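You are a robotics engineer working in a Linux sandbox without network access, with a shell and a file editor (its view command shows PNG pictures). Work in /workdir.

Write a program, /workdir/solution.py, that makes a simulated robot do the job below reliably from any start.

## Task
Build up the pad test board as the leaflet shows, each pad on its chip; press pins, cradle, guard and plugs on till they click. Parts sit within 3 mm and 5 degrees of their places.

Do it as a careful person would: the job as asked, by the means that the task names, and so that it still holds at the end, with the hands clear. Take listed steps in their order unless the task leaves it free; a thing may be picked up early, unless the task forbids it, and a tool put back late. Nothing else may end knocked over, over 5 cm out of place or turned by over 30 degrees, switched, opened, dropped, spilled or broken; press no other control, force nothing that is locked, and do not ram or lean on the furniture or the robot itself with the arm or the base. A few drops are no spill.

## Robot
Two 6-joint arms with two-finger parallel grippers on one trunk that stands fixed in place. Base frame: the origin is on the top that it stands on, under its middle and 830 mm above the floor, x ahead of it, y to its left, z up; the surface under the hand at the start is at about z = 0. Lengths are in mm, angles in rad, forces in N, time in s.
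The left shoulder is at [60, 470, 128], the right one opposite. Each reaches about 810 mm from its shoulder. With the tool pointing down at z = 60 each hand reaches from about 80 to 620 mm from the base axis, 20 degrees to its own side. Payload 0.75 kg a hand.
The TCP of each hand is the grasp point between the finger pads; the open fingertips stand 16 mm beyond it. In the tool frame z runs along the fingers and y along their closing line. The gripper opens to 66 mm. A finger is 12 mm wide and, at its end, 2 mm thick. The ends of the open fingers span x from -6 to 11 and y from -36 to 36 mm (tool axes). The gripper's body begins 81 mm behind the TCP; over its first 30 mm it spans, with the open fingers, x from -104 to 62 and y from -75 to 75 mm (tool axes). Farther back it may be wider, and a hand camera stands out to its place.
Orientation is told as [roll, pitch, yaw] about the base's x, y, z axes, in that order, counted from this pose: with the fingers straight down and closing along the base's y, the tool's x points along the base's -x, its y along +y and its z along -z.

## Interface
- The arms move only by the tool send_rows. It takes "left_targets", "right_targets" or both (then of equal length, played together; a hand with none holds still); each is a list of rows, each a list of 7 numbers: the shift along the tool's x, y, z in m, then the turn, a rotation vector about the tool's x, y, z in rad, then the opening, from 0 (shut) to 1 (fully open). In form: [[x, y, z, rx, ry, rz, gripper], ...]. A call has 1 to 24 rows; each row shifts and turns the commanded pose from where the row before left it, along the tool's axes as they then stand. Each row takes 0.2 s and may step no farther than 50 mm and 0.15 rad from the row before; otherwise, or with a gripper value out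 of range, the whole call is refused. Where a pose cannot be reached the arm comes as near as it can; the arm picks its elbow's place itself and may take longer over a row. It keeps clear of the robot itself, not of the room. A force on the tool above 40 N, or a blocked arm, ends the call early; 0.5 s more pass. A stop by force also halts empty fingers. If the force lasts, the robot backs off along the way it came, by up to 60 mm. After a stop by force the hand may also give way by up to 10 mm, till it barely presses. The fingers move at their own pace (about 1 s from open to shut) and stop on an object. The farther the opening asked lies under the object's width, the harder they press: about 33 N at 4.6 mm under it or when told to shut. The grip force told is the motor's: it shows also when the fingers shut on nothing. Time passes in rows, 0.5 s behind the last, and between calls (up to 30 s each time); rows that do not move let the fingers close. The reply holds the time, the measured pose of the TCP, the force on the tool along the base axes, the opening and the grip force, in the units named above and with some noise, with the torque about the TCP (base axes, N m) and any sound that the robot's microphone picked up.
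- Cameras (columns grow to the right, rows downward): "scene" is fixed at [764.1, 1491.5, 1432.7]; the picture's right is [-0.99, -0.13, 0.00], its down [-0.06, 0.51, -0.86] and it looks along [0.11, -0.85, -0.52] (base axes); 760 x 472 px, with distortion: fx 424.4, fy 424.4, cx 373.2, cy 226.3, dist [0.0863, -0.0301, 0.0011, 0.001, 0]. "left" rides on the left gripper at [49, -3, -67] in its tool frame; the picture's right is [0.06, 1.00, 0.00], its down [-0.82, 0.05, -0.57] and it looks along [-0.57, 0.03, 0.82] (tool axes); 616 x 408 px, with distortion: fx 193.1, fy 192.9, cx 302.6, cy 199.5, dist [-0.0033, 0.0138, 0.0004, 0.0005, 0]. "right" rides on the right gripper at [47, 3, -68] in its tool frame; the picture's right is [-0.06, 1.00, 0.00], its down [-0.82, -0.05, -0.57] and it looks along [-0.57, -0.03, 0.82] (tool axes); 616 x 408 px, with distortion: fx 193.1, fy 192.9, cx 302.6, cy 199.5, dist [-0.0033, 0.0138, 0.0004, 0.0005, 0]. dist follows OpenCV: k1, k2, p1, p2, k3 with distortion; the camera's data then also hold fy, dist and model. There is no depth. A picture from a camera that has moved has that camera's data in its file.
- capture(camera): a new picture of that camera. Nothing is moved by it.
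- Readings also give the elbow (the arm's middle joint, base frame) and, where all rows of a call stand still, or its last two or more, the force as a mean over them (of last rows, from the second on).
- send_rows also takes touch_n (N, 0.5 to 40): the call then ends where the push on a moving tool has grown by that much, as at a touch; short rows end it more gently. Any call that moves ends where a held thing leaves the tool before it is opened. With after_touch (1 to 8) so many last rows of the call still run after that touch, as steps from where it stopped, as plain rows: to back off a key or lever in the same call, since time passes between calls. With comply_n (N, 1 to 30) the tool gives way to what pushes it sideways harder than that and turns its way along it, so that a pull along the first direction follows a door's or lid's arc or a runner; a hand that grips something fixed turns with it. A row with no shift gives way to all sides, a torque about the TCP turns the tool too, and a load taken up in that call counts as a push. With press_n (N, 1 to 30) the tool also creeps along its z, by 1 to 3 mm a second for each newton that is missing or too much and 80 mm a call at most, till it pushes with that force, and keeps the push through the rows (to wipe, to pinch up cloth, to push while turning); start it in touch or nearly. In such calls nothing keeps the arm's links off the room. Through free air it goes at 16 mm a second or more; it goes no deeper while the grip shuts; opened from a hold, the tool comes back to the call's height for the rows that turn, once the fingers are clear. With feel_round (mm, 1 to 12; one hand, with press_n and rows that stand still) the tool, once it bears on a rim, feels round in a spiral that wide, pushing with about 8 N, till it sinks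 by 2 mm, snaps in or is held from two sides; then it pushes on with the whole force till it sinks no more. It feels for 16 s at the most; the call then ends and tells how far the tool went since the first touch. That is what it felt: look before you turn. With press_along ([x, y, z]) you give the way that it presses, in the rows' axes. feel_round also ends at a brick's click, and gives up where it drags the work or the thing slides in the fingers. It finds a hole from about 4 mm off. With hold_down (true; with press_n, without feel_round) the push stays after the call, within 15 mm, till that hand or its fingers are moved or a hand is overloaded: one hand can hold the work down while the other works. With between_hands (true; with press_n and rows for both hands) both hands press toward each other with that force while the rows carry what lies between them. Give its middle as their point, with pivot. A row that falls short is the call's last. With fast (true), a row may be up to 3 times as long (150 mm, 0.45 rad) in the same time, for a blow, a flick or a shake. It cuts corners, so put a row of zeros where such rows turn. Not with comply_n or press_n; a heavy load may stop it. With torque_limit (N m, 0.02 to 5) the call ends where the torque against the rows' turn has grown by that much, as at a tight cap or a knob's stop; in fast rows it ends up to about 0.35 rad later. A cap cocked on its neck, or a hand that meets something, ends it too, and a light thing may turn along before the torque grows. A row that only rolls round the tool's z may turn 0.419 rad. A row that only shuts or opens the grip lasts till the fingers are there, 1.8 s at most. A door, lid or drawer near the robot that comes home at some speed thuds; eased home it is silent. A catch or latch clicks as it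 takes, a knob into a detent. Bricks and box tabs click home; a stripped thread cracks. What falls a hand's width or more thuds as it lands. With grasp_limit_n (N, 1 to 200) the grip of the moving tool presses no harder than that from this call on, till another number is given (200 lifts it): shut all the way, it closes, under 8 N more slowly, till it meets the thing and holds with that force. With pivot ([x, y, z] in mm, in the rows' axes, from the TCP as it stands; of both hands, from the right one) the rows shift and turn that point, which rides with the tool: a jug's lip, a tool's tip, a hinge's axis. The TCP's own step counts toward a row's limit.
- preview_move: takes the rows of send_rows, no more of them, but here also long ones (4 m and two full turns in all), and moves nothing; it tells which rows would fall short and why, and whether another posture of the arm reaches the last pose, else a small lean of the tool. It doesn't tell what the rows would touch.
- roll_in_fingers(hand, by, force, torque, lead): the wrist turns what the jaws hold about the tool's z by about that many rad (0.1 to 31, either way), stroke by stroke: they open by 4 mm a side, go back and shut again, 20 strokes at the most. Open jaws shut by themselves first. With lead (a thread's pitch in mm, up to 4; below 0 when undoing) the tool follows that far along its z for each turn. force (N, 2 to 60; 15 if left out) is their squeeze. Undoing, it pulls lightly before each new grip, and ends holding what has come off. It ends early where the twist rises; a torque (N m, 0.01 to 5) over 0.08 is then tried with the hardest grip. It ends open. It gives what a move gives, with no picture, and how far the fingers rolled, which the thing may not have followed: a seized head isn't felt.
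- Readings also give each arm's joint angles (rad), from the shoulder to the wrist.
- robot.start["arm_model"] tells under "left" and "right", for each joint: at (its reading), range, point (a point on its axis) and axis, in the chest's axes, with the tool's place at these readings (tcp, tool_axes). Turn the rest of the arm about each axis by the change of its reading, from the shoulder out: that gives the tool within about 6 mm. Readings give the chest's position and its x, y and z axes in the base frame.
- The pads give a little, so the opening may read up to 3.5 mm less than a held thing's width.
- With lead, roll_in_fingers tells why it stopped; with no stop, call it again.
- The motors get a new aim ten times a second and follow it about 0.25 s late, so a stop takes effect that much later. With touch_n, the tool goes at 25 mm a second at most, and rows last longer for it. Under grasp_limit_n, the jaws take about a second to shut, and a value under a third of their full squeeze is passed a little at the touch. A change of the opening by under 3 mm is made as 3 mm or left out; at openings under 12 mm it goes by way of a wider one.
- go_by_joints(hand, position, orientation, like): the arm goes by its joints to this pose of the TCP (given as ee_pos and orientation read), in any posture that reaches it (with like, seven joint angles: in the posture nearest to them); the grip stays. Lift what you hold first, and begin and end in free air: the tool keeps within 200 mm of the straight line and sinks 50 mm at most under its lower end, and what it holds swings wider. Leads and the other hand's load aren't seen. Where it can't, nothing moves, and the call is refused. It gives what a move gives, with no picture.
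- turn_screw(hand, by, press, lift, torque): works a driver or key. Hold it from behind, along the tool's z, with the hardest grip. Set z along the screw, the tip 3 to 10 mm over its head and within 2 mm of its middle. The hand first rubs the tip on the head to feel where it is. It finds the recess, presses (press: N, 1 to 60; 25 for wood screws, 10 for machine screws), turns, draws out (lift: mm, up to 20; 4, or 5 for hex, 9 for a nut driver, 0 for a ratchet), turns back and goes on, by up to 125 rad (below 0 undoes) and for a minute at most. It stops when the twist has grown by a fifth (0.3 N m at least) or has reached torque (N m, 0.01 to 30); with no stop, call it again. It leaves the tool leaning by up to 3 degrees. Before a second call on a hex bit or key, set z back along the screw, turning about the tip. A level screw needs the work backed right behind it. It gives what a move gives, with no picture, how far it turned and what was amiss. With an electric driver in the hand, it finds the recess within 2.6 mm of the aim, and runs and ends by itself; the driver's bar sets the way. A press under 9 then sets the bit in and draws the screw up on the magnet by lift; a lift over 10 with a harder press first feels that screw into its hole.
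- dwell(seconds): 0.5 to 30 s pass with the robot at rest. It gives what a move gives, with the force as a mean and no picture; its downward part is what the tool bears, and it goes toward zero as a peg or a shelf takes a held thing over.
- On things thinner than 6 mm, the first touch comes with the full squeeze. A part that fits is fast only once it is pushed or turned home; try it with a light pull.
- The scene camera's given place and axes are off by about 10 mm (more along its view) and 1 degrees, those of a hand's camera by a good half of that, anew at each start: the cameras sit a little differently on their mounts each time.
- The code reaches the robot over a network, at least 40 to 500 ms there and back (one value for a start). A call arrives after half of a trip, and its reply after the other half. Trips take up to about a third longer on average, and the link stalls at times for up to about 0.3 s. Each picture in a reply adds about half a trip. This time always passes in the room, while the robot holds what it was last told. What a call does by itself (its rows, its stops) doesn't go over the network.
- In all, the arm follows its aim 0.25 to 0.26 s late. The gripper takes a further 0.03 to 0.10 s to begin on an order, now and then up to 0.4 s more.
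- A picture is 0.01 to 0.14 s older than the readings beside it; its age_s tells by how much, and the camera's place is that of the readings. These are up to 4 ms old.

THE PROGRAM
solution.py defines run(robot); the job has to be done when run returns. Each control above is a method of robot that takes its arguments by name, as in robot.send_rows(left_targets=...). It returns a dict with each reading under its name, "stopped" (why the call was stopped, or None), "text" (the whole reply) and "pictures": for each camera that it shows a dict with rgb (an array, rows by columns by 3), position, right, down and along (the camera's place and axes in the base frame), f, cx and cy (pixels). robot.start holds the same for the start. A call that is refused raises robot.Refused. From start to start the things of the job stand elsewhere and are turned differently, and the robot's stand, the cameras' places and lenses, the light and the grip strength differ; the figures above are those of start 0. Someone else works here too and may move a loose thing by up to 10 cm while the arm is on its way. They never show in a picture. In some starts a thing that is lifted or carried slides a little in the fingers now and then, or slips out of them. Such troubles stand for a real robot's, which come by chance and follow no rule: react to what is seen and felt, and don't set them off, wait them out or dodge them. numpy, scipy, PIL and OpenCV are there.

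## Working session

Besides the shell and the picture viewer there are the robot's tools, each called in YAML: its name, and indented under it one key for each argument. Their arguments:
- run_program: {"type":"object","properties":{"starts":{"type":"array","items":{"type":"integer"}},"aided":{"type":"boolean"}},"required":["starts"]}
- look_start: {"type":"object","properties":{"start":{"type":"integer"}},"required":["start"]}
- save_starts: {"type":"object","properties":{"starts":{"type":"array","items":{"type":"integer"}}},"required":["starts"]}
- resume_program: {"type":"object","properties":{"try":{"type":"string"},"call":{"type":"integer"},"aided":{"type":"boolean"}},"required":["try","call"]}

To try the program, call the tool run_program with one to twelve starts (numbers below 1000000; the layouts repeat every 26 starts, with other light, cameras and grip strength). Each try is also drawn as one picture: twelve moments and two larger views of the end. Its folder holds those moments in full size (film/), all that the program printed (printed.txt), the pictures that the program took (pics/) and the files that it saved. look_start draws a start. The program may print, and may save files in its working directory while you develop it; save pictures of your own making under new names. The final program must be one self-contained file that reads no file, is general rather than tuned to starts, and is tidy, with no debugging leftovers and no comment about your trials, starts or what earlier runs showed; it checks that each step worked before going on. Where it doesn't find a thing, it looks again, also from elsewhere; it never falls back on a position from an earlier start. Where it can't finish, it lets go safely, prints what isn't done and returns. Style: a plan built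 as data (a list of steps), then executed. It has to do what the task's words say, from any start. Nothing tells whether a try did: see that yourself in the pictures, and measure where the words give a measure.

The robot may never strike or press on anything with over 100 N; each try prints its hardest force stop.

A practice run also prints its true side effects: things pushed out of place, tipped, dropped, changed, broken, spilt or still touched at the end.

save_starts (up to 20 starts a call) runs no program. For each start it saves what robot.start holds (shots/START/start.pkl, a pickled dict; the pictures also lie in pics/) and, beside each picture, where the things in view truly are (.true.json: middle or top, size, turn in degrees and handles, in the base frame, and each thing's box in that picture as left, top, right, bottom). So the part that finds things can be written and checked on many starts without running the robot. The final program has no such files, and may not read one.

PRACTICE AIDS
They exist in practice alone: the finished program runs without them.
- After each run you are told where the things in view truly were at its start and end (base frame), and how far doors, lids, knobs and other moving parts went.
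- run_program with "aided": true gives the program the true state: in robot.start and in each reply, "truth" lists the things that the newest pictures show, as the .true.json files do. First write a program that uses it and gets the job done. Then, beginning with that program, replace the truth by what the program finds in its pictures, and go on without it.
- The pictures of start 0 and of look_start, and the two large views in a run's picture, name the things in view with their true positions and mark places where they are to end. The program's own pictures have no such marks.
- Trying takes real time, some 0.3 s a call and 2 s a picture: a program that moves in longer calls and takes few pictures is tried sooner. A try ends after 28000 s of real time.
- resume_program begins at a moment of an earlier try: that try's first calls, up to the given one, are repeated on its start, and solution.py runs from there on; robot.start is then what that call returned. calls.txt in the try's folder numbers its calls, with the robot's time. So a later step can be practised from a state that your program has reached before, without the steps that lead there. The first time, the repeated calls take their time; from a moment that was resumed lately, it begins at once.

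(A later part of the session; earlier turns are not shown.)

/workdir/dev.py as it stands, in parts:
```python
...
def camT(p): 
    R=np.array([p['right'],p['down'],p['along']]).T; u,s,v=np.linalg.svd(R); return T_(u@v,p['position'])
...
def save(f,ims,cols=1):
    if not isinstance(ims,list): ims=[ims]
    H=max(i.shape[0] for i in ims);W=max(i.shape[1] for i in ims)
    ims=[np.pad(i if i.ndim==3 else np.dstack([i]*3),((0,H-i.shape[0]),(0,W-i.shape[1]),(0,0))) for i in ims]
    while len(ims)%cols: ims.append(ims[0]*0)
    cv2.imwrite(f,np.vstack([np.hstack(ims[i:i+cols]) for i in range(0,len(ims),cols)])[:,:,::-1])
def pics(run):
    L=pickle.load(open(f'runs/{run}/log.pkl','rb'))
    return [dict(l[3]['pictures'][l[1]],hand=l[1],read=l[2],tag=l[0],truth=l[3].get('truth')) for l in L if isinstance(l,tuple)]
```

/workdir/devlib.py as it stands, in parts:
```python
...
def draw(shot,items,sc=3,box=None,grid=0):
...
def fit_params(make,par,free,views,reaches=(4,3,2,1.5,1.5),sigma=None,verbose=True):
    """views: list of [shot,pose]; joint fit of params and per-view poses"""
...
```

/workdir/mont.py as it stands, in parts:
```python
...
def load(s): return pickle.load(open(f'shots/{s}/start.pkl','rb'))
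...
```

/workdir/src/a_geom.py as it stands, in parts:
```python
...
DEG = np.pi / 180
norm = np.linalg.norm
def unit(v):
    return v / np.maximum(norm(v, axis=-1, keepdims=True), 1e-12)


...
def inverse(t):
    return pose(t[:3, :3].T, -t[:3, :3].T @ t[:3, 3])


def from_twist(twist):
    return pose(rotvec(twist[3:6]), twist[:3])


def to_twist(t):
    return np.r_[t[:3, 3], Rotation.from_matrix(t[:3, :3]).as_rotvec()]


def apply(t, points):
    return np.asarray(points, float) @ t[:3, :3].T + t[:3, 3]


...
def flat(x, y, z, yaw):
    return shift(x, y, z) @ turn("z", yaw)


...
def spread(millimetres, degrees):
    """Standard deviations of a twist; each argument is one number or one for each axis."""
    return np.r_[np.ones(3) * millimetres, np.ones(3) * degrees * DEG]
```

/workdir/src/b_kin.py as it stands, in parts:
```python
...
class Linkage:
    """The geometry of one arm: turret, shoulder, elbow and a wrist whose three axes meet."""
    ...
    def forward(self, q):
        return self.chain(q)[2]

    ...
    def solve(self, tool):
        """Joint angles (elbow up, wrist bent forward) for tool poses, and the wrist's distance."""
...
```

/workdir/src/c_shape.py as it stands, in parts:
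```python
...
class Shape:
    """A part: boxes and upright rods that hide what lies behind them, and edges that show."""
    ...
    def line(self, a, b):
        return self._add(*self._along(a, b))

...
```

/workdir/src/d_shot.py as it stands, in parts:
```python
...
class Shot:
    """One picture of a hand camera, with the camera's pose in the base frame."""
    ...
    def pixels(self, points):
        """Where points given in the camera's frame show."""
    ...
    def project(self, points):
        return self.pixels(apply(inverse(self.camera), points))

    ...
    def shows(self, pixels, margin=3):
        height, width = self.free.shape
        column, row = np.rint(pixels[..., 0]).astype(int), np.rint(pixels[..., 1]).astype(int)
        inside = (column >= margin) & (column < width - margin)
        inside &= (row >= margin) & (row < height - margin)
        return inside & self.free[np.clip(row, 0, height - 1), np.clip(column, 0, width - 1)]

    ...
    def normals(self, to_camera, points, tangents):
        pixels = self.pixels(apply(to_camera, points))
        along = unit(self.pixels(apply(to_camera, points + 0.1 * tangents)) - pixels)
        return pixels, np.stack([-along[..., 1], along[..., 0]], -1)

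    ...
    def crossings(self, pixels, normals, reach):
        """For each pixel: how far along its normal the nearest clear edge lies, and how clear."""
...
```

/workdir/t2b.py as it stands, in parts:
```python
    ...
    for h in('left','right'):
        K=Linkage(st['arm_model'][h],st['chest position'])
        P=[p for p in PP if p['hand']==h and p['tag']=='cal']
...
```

View /workdir/v/a.png

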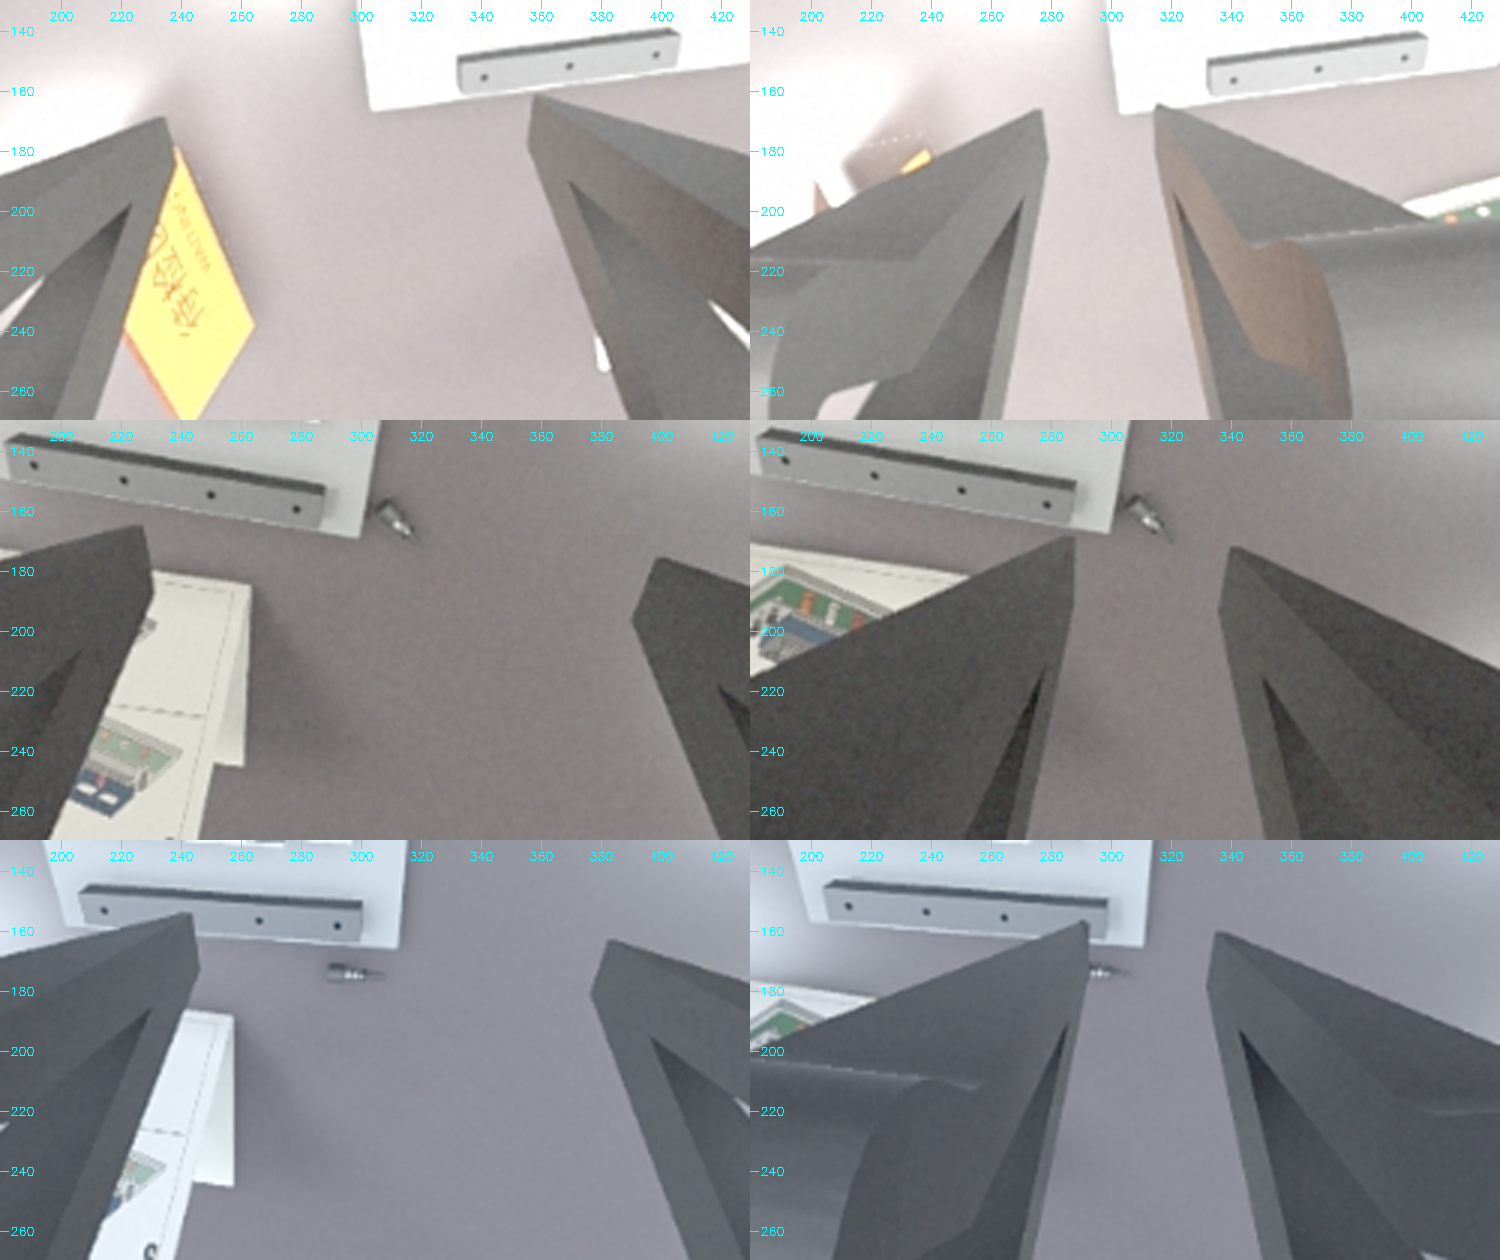

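```bash
cd /workdir; cat > t8.py <<'E'
from devlib import *
np.set_printoptions(linewidth=200,suppress=True,precision=2)
D=pickle.load(open('v/cal.pkl','rb'))
S={}
for k in D:
    P=[p for p in pics(k[0]) if p['hand']==k[1] and p['tag']=='finger']
    M=D[k]['mount']@from_twist(D[k]['x'][6:])
    S[k]=[(Shot(p,M),p['read'][k[1]+'_opening']) for p in P]
pts={(('008_start19','right'),0):[(163,117),None,(534,95),(527,146)],(('008_start19','right'),4):[(292,109),(299,156),(406,104),(405,152)],
(('008_start2','left'),0):[(143,105),(154,174),(657,137),(632,200)],(('008_start2','left'),4):[(324,117),(324,183),(481,127),(468,190)],
(('008_start7','left'),0):[(191,72),(200,128),(609,99),(590,153)],(('008_start7','left'),4):[(338,81),(337,135),(467,91),(456,146)]}
def f(x):
    r=[]
    for (k,i),pp in pts.items():
        s,g=S[k][i]
        for j,p in enumerate(pp):
            if p is None: continue
            X=x[3*(j%2):][:3].copy(); X[1]=(X[1]+g/2)*(-1 if j<2 else 1)
            r.append(s.project(X)-(np.array(p)/3-.5+(180,130)))
    return np.concatenate(r)
r=least_squares(f,[6,0,16,-6,0,16.]);print(r.x,r.fun)
def make(p,g):
    s=Shape(1.2)
    for sg in(-1,1):
        Y=lambda y:sg*(g/2+y)
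        A=(p['ax'],Y(p['ay']),p['az']);B=(p['bx'],Y(p['ay']),p['bz'])
        s.line(A,B); s.line(B,(p['cx'],Y(p['cy']),-30)); s.line((p['ax'],Y(p['t']),p['az']),(p['dx'],Y(p['dy']),-10))
    return s
par=dict(ax=r.x[0],ay=r.x[1],az=r.x[2],bx=r.x[3],bz=r.x[5],cx=-14,cy=0,t=1.5,dx=12,dy=14)
# rough start for the long edges
def lines(x):
    p={**par,**dict(zip(('cx','cy','dx','dy'),x))}; r=[]
    for k,i,sg,kind,px in [(('008_start19','right'),0,-1,'c',(93,419)),(('008_start19','right'),0,1,'c',(636,419)),(('008_start19','right'),4,-1,'c',(253,419)),(('008_start2','left'),0,-1,'c',(45,419)),(('008_start2','left'),0,1,'c',(726,419)),(('008_start2','left'),4,-1,'c',(282,419)),(('008_start2','left'),4,1,'c',(524,419)),
       (('008_start19','right'),0,-1,'d',(0,175)),(('008_start19','right'),0,1,'d',(749,155)),(('008_start2','left'),4,-1,'d',(0,243)),(('008_start2','left'),4,1,'d',(749,248)),(('008_start2','left'),0,-1,'d',(0,135)),(('008_start7','left'),0,-1,'d',(0,117)),(('008_start7','left'),4,1,'d',(749,190))]:
        s,g=S[k][i]; Y=lambda y:sg*(g/2+y)
        a,b=((p['bx'],Y(p['ay']),p['bz']),(p['cx'],Y(p['cy']),-30)) if kind=='c' else ((p['ax'],Y(p['t']),p['az']),(p['dx'],Y(p['dy']),-10))
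        a,b=s.project(np.array([a,b])); q=np.array(px)/3-.5+(180,130); d=unit(b-a); r.append(d[0]*(q-a)[1]-d[1]*(q-a)[0])
    return np.array(r)
r=least_squares(lines,[-14,0,12,14.]); print(r.x,r.fun); par.update(zip(('cx','cy','dx','dy'),r.x))
keys=list(S); free=list(par); W={k:np.eye(4) for k in keys}
for reach in(5,4,3,2,1.5,1.5):
    J=[];O=[];Wt=[];n=len(free)+6*len(keys)
    for ki,k in enumerate(keys):
        for s,g in S[k][:6]:
            b=make(par,g); tc=inverse(s.camera)@W[k]; px,nr=s.normals(tc,b.points,b.tangents); off,st=s.crossings(px,nr,reach); ok=s.shows(px)
            j=np.zeros((len(px),n))
            for a,name in enumerate(free):
                q=make({**par,name:par[name]+1e-4},g).points
                if len(q)==len(px): j[:,a]=((s.pixels(apply(tc,q))-px)*nr).sum(1)/1e-4
            for a,t in enumerate(np.eye(6)*1e-4): j[:,len(free)+6*ki+a]=((s.pixels(apply(tc@from_twist(t),b.points))-px)*nr).sum(1)/1e-4
            J.append(j);O.append(off);Wt.append(np.clip((st-.015)/.05,0,1)*ok)
    J=np.vstack(J);O=np.concatenate(O);Wt=np.concatenate(Wt);x=np.zeros(n)
    Dg=np.r_[np.ones(len(free))*.1,np.tile(1/spread(.5,.2)**2,len(keys))*10]; x0=np.r_[np.zeros(len(free)),np.concatenate([to_twist(W[k]) for k in keys])]
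    for sc in(1,.6,.4,.3,.3):
        w=Wt/(1+((O-J@x)/max(sc*reach,.5))**2)**2; x=np.linalg.solve(J.T@(J*w[:,None])+np.diag(Dg),J.T@(w*O)-Dg*x0)
    for a,name in enumerate(free): par[name]+=x[a]
    for ki,k in enumerate(keys): W[k]=W[k]@from_twist(x[len(free)+6*ki:][:6])
print({k:round(float(v),2) for k,v in par.items()},(Wt*np.exp(-.5*((O-J@x)/.7)**2)).mean())
for k in keys: print(k,to_twist(W[k])/spread(1,1))
ims=[]
for k in keys[:4]:
    for i in(0,4):
        s,g=S[k][i]; s.rgb=(255*(s.rgb/255.)**.5).astype(np.uint8); ims.append(draw(s,[(make(par,g),W[k])],1,(0,100,616,408)))
save('v/a.png',ims,2)
E
python3 t8.py
```

```text
[10.42 -0.31 15.49  0.68 -0.48 15.63] [ 1.9  -1.71  1.18 -1.7   1.23 -2.39  1.45 -1.59  1.73 -1.4   0.33 -2.12  0.72 -2.04 -2.92  1.35 -1.85  0.49 -0.87  0.68 -1.29  0.49 -1.05  0.92 -0.93  0.6  -2.26  0.54 -2.37  0.79 -2.59  0.82 -2.61
  0.98 -0.92 -0.27 -0.82 -0.33 -1.27  0.63 -1.03  1.15 -2.53 -0.36 -2.18 -0.46]
[-13.33   3.54  14.18  16.99] [ 0.5   1.93  1.91 -2.79 -0.87 -3.24 -5.26 -1.35  4.32 -0.63 -0.45  1.31 -1.07 -3.92]
{'ax': 8.35, 'ay': -0.1, 'az': 16.34, 'bx': -1.37, 'bz': 16.38, 'cx': -18.08, 'cy': 4.57, 't': 2.04, 'dx': 13.62, 'dy': 13.68} 0.9339006589735699
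('008_start2', 'left') [ 1.46  0.76  0.61 -0.01 -0.02  0.02]
('008_start2', 'right') [-1.68 -0.5  -0.7  -0.04  0.02  0.04]
('008_start19', 'left') [-0.85  0.91 -0.29  0.03  0.   -0.06]
('008_start19', 'right') [ 0.53 -0.93 -0.14 -0.07 -0.    0.08]
('008_start7', 'left') [0.92 0.98 0.69 0.01 0.01 0.01]
('008_start7', 'right') [-0.38 -0.3  -0.18 -0.01 -0.01 -0.1 ]
```

View /workdir/v/a.png

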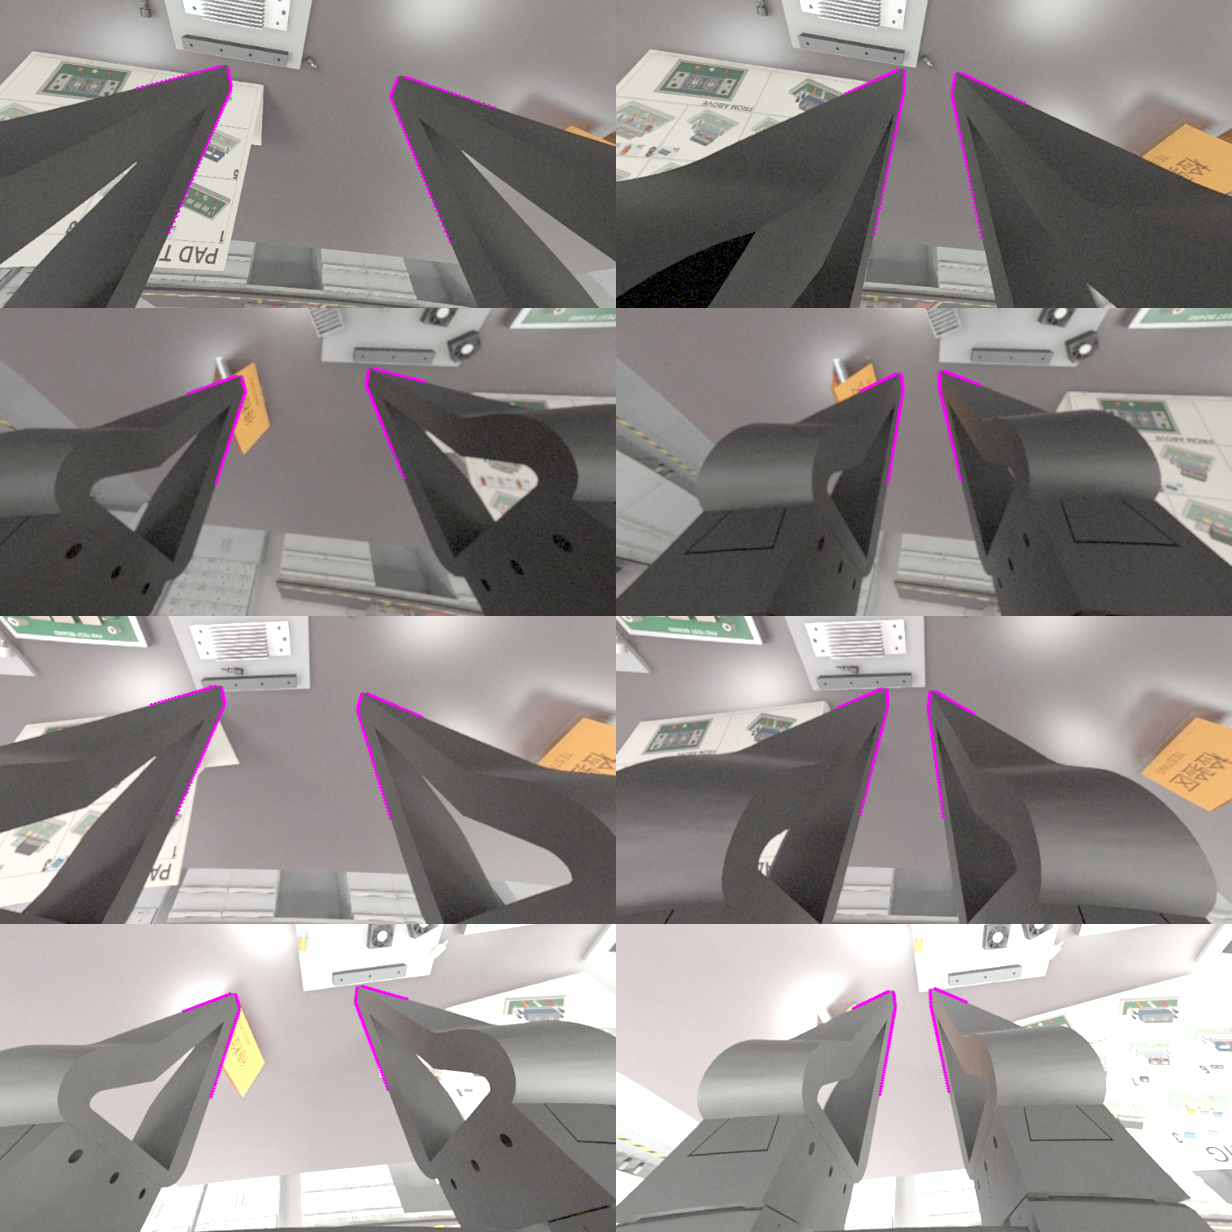

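```bash
cd /workdir; cat > t9.py <<'E'
from devlib import *
from t2b import make,par
np.set_printoptions(linewidth=200,suppress=True,precision=2)
D=pickle.load(open('v/cal.pkl','rb'))
views=[]
for k in D:
    if k==('008_start19','right'): continue
    P=[p for p in pics(k[0]) if p['hand']==k[1] and p['tag']=='cal']
    for q,rel,inf,i,_ in D[k]['obs']:
        if norm(rel[:3,3])<260:
            s=Shot(P[i],np.eye(4)); s.free=D[k]['free']; views.append([s,rel])
print(len(views))
par=fit_params(make,par,[k for k in par if k not in('pz',)],views[::2],reaches=(2,1.5,1.5))
par=fit_params(make,par,[k for k in par if k not in('pz',)],views[1::2],reaches=(2,1.5,1.5))
E
python3 t9.py
cat > cal2.py <<'E'
from devlib import *
D=pickle.load(open('v/cal.pkl','rb'))
def shots(run,calrun):
    st=pickle.load(open(f'runs/{calrun}/log.pkl','rb'))[0]; out=[]
    for p in pics(run):
        h=p['hand']; d=D[calrun,h]; K=Linkage(st['arm_model'][h],st['chest position']); x=d['x']
        q=K.solve(camT(p)@inverse(d['mount']))[0]
        s=Shot(p,K.forward(q+x[:6])@d['mount']@from_twist(x[6:12])); s.free=d['free']; s.tag=p['tag']; s.hand=h; out.append(s)
    return out
def ortho(s,T,box,res):
    xs=np.arange(box[0],box[1],res); ys=np.arange(box[3],box[2],-res)
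    g=np.stack([*np.meshgrid(xs,ys),np.zeros((len(ys),len(xs)))],-1)
    o=cv2.remap(s.rgb,s.project(apply(T,g)).astype(np.float32),None,cv2.INTER_CUBIC)
    step=10 if res<.3 else 20
    for x in range(int(np.ceil(box[0]/step))*step,box[1],step):
        X=int((x-box[0])/res); cv2.line(o,(X,0),(X,8),(0,255,255),1); cv2.putText(o,str(x),(X-12,20),0,.4,(0,255,255),1)
    for y in range(int(np.ceil(box[2]/step))*step,box[3],step):
        Y=int((box[3]-y)/res); cv2.line(o,(0,Y),(8,Y),(0,255,255),1); cv2.putText(o,str(y),(10,Y+4),0,.4,(0,255,255),1)
    return o
E
cat > t10.py <<'E'
from cal2 import *
S=shots('005_start2','008_start2')
for s in S: s.rgb=(255*(s.rgb/255.)**.7).astype(np.uint8)
a=[ortho(S[5],flat(277,273,13,-90*DEG),(-90,90,-40,40),.25),ortho(S[5],flat(277,273,38,-90*DEG),(-90,90,-40,40),.25),
ortho(S[13],flat(178,-151,31,41*DEG),(-60,60,-40,40),.2),ortho(S[17],flat(265,-380,22,25*DEG),(-60,60,-40,40),.2),
ortho(S[10],flat(363,414,6,36*DEG),(-30,30,-15,15),.1),ortho(S[20],flat(190,-327,14.5,-62*DEG),(-30,30,-15,15),.1),
ortho(S[11],flat(265,273,26,-90*DEG),(-120,120,60,120),.35),ortho(S[15],flat(272,-194,28,172*DEG),(-30,30,-25,25),.15)]
save('v/a.png',a,2)
E
python3 t10.py
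```

```text
67
bl=198.61(0.07) bw=114.32(0.04) h=15.72(0.04) pl=179.96(0.05) pw=99.87(0.03) cy=12.02(0.02) cs=25.87(0.02) c1=23.72(0.05) c2=25.69(0.05) c3=21.75(0.05) sy=18.00(0.01) sd=10.49(0.02) sh=4.20(0.03) sz=29.06(0.04) gx=74.05(0.04) gd=5.92(0.04) ty=-38.95(0.02) td=15.92(0.02) th=4.46(0.04) tz=29.76(0.05) score 0.8934163771830347
bl=198.50(0.06) bw=114.32(0.04) h=15.69(0.03) pl=179.87(0.05) pw=99.84(0.03) cy=11.98(0.01) cs=25.87(0.02) c1=23.60(0.05) c2=25.58(0.05) c3=21.71(0.05) sy=18.01(0.01) sd=10.54(0.02) sh=4.14(0.03) sz=29.06(0.04) gx=73.97(0.05) gd=5.85(0.05) ty=-39.01(0.02) td=15.93(0.02) th=4.43(0.04) tz=29.66(0.04) score 0.8908245919864036
```

View /workdir/v/a.png

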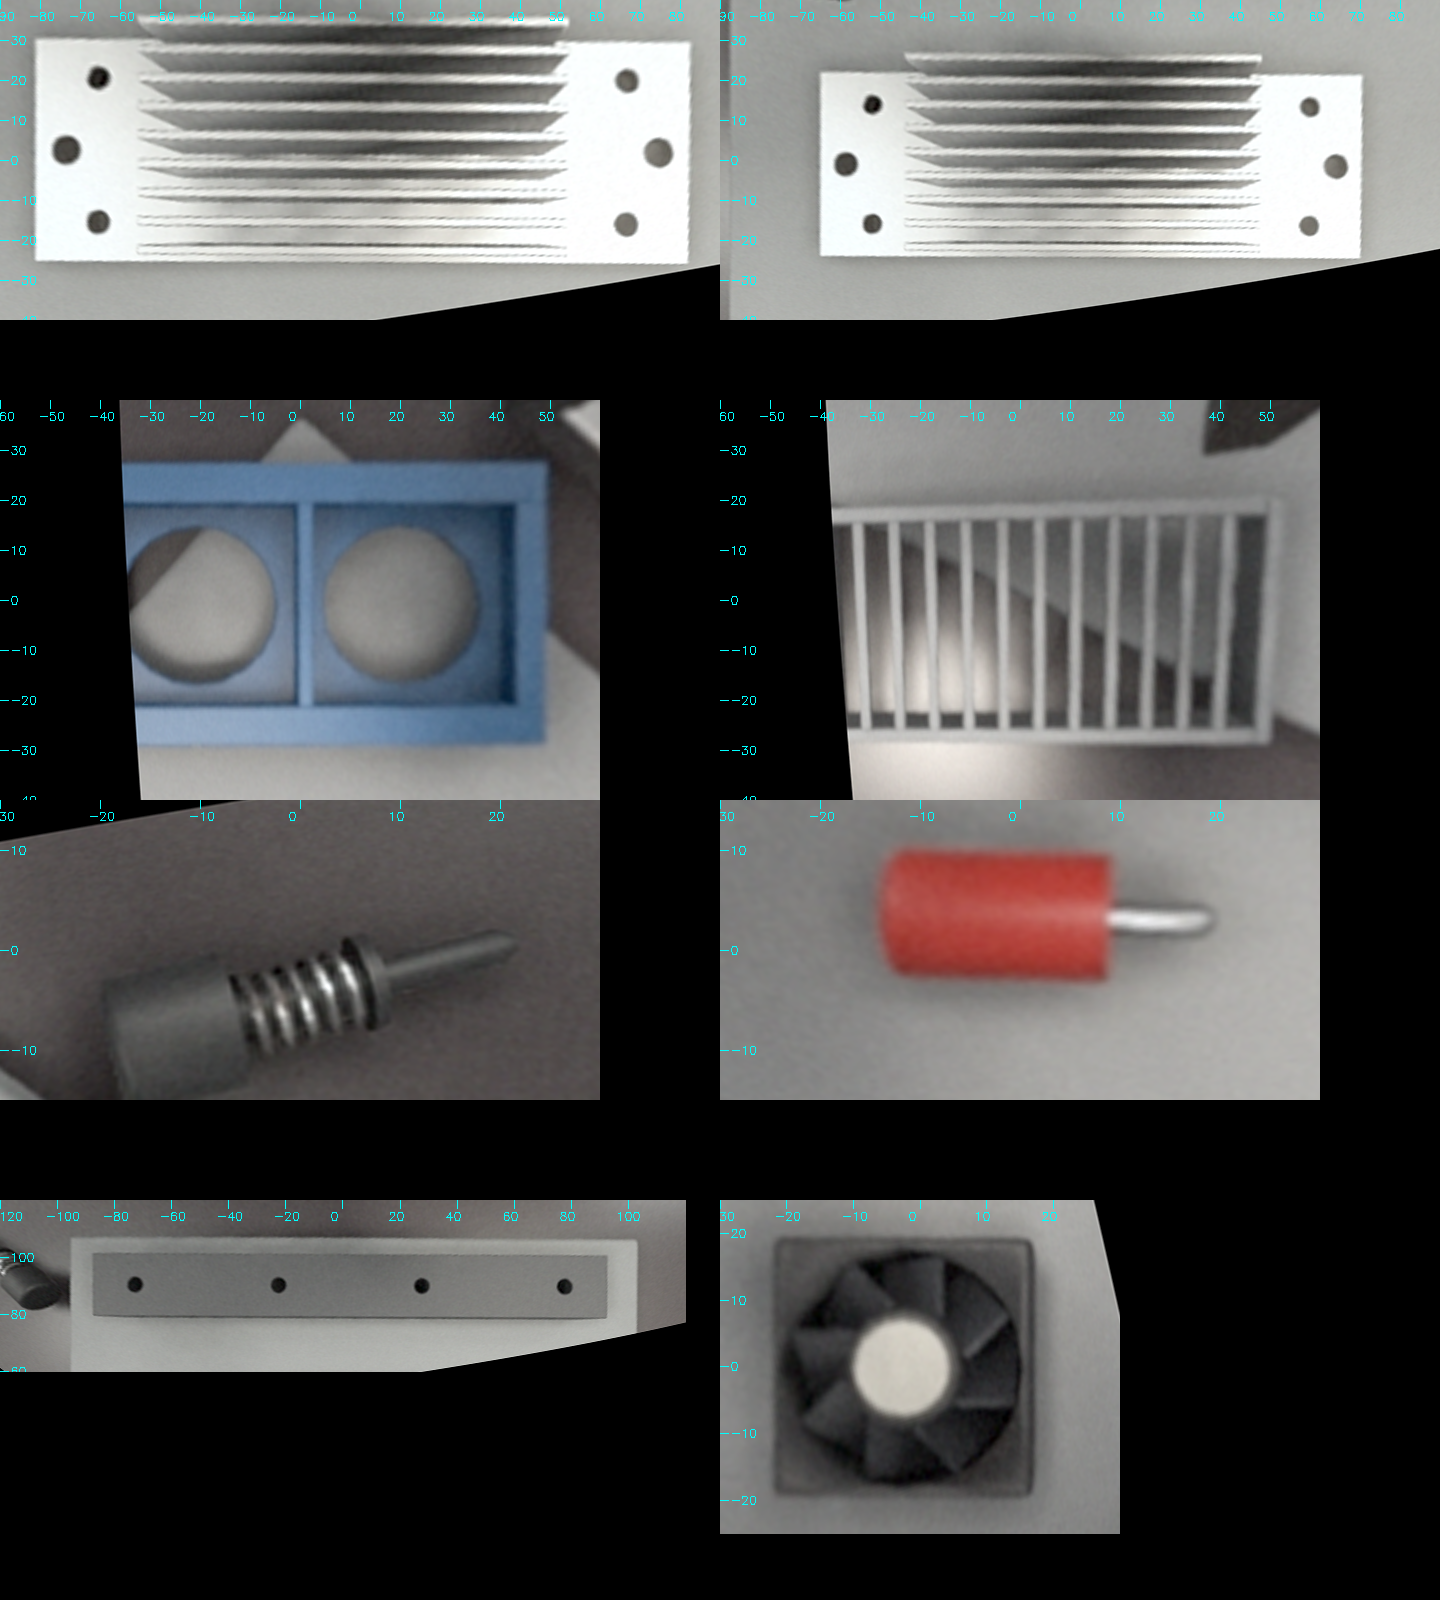

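```bash
cd /workdir && ls && wc -l src/* *.py
```

```text
cal2.py
dev.py
devlib.py
e1.py
e2.py
e3.py
e4.py
lay.py
lib0.py
mont.py
pics
runs
shots
show.py
solution.py
src
start0
t1.py
t10.py
t2.py
t2b.py
t3.py
t4.py
t5.py
t6.py
t7.py
t8.py
t9.py
v
   71 src/a_geom.py
   69 src/b_kin.py
   97 src/c_shape.py
  119 src/d_shot.py
   19 cal2.py
   34 dev.py
   41 devlib.py
   11 e1.py
   39 e2.py
   12 e3.py
   34 e4.py
   14 lay.py
   41 lib0.py
    9 mont.py
   14 show.py
  215 solution.py
   19 t1.py
    8 t10.py
   29 t2.py
   49 t2b.py
   11 t3.py
   21 t4.py
   36 t5.py
   28 t6.py
   10 t7.py
   64 t8.py
   14 t9.py
 1128 total
```

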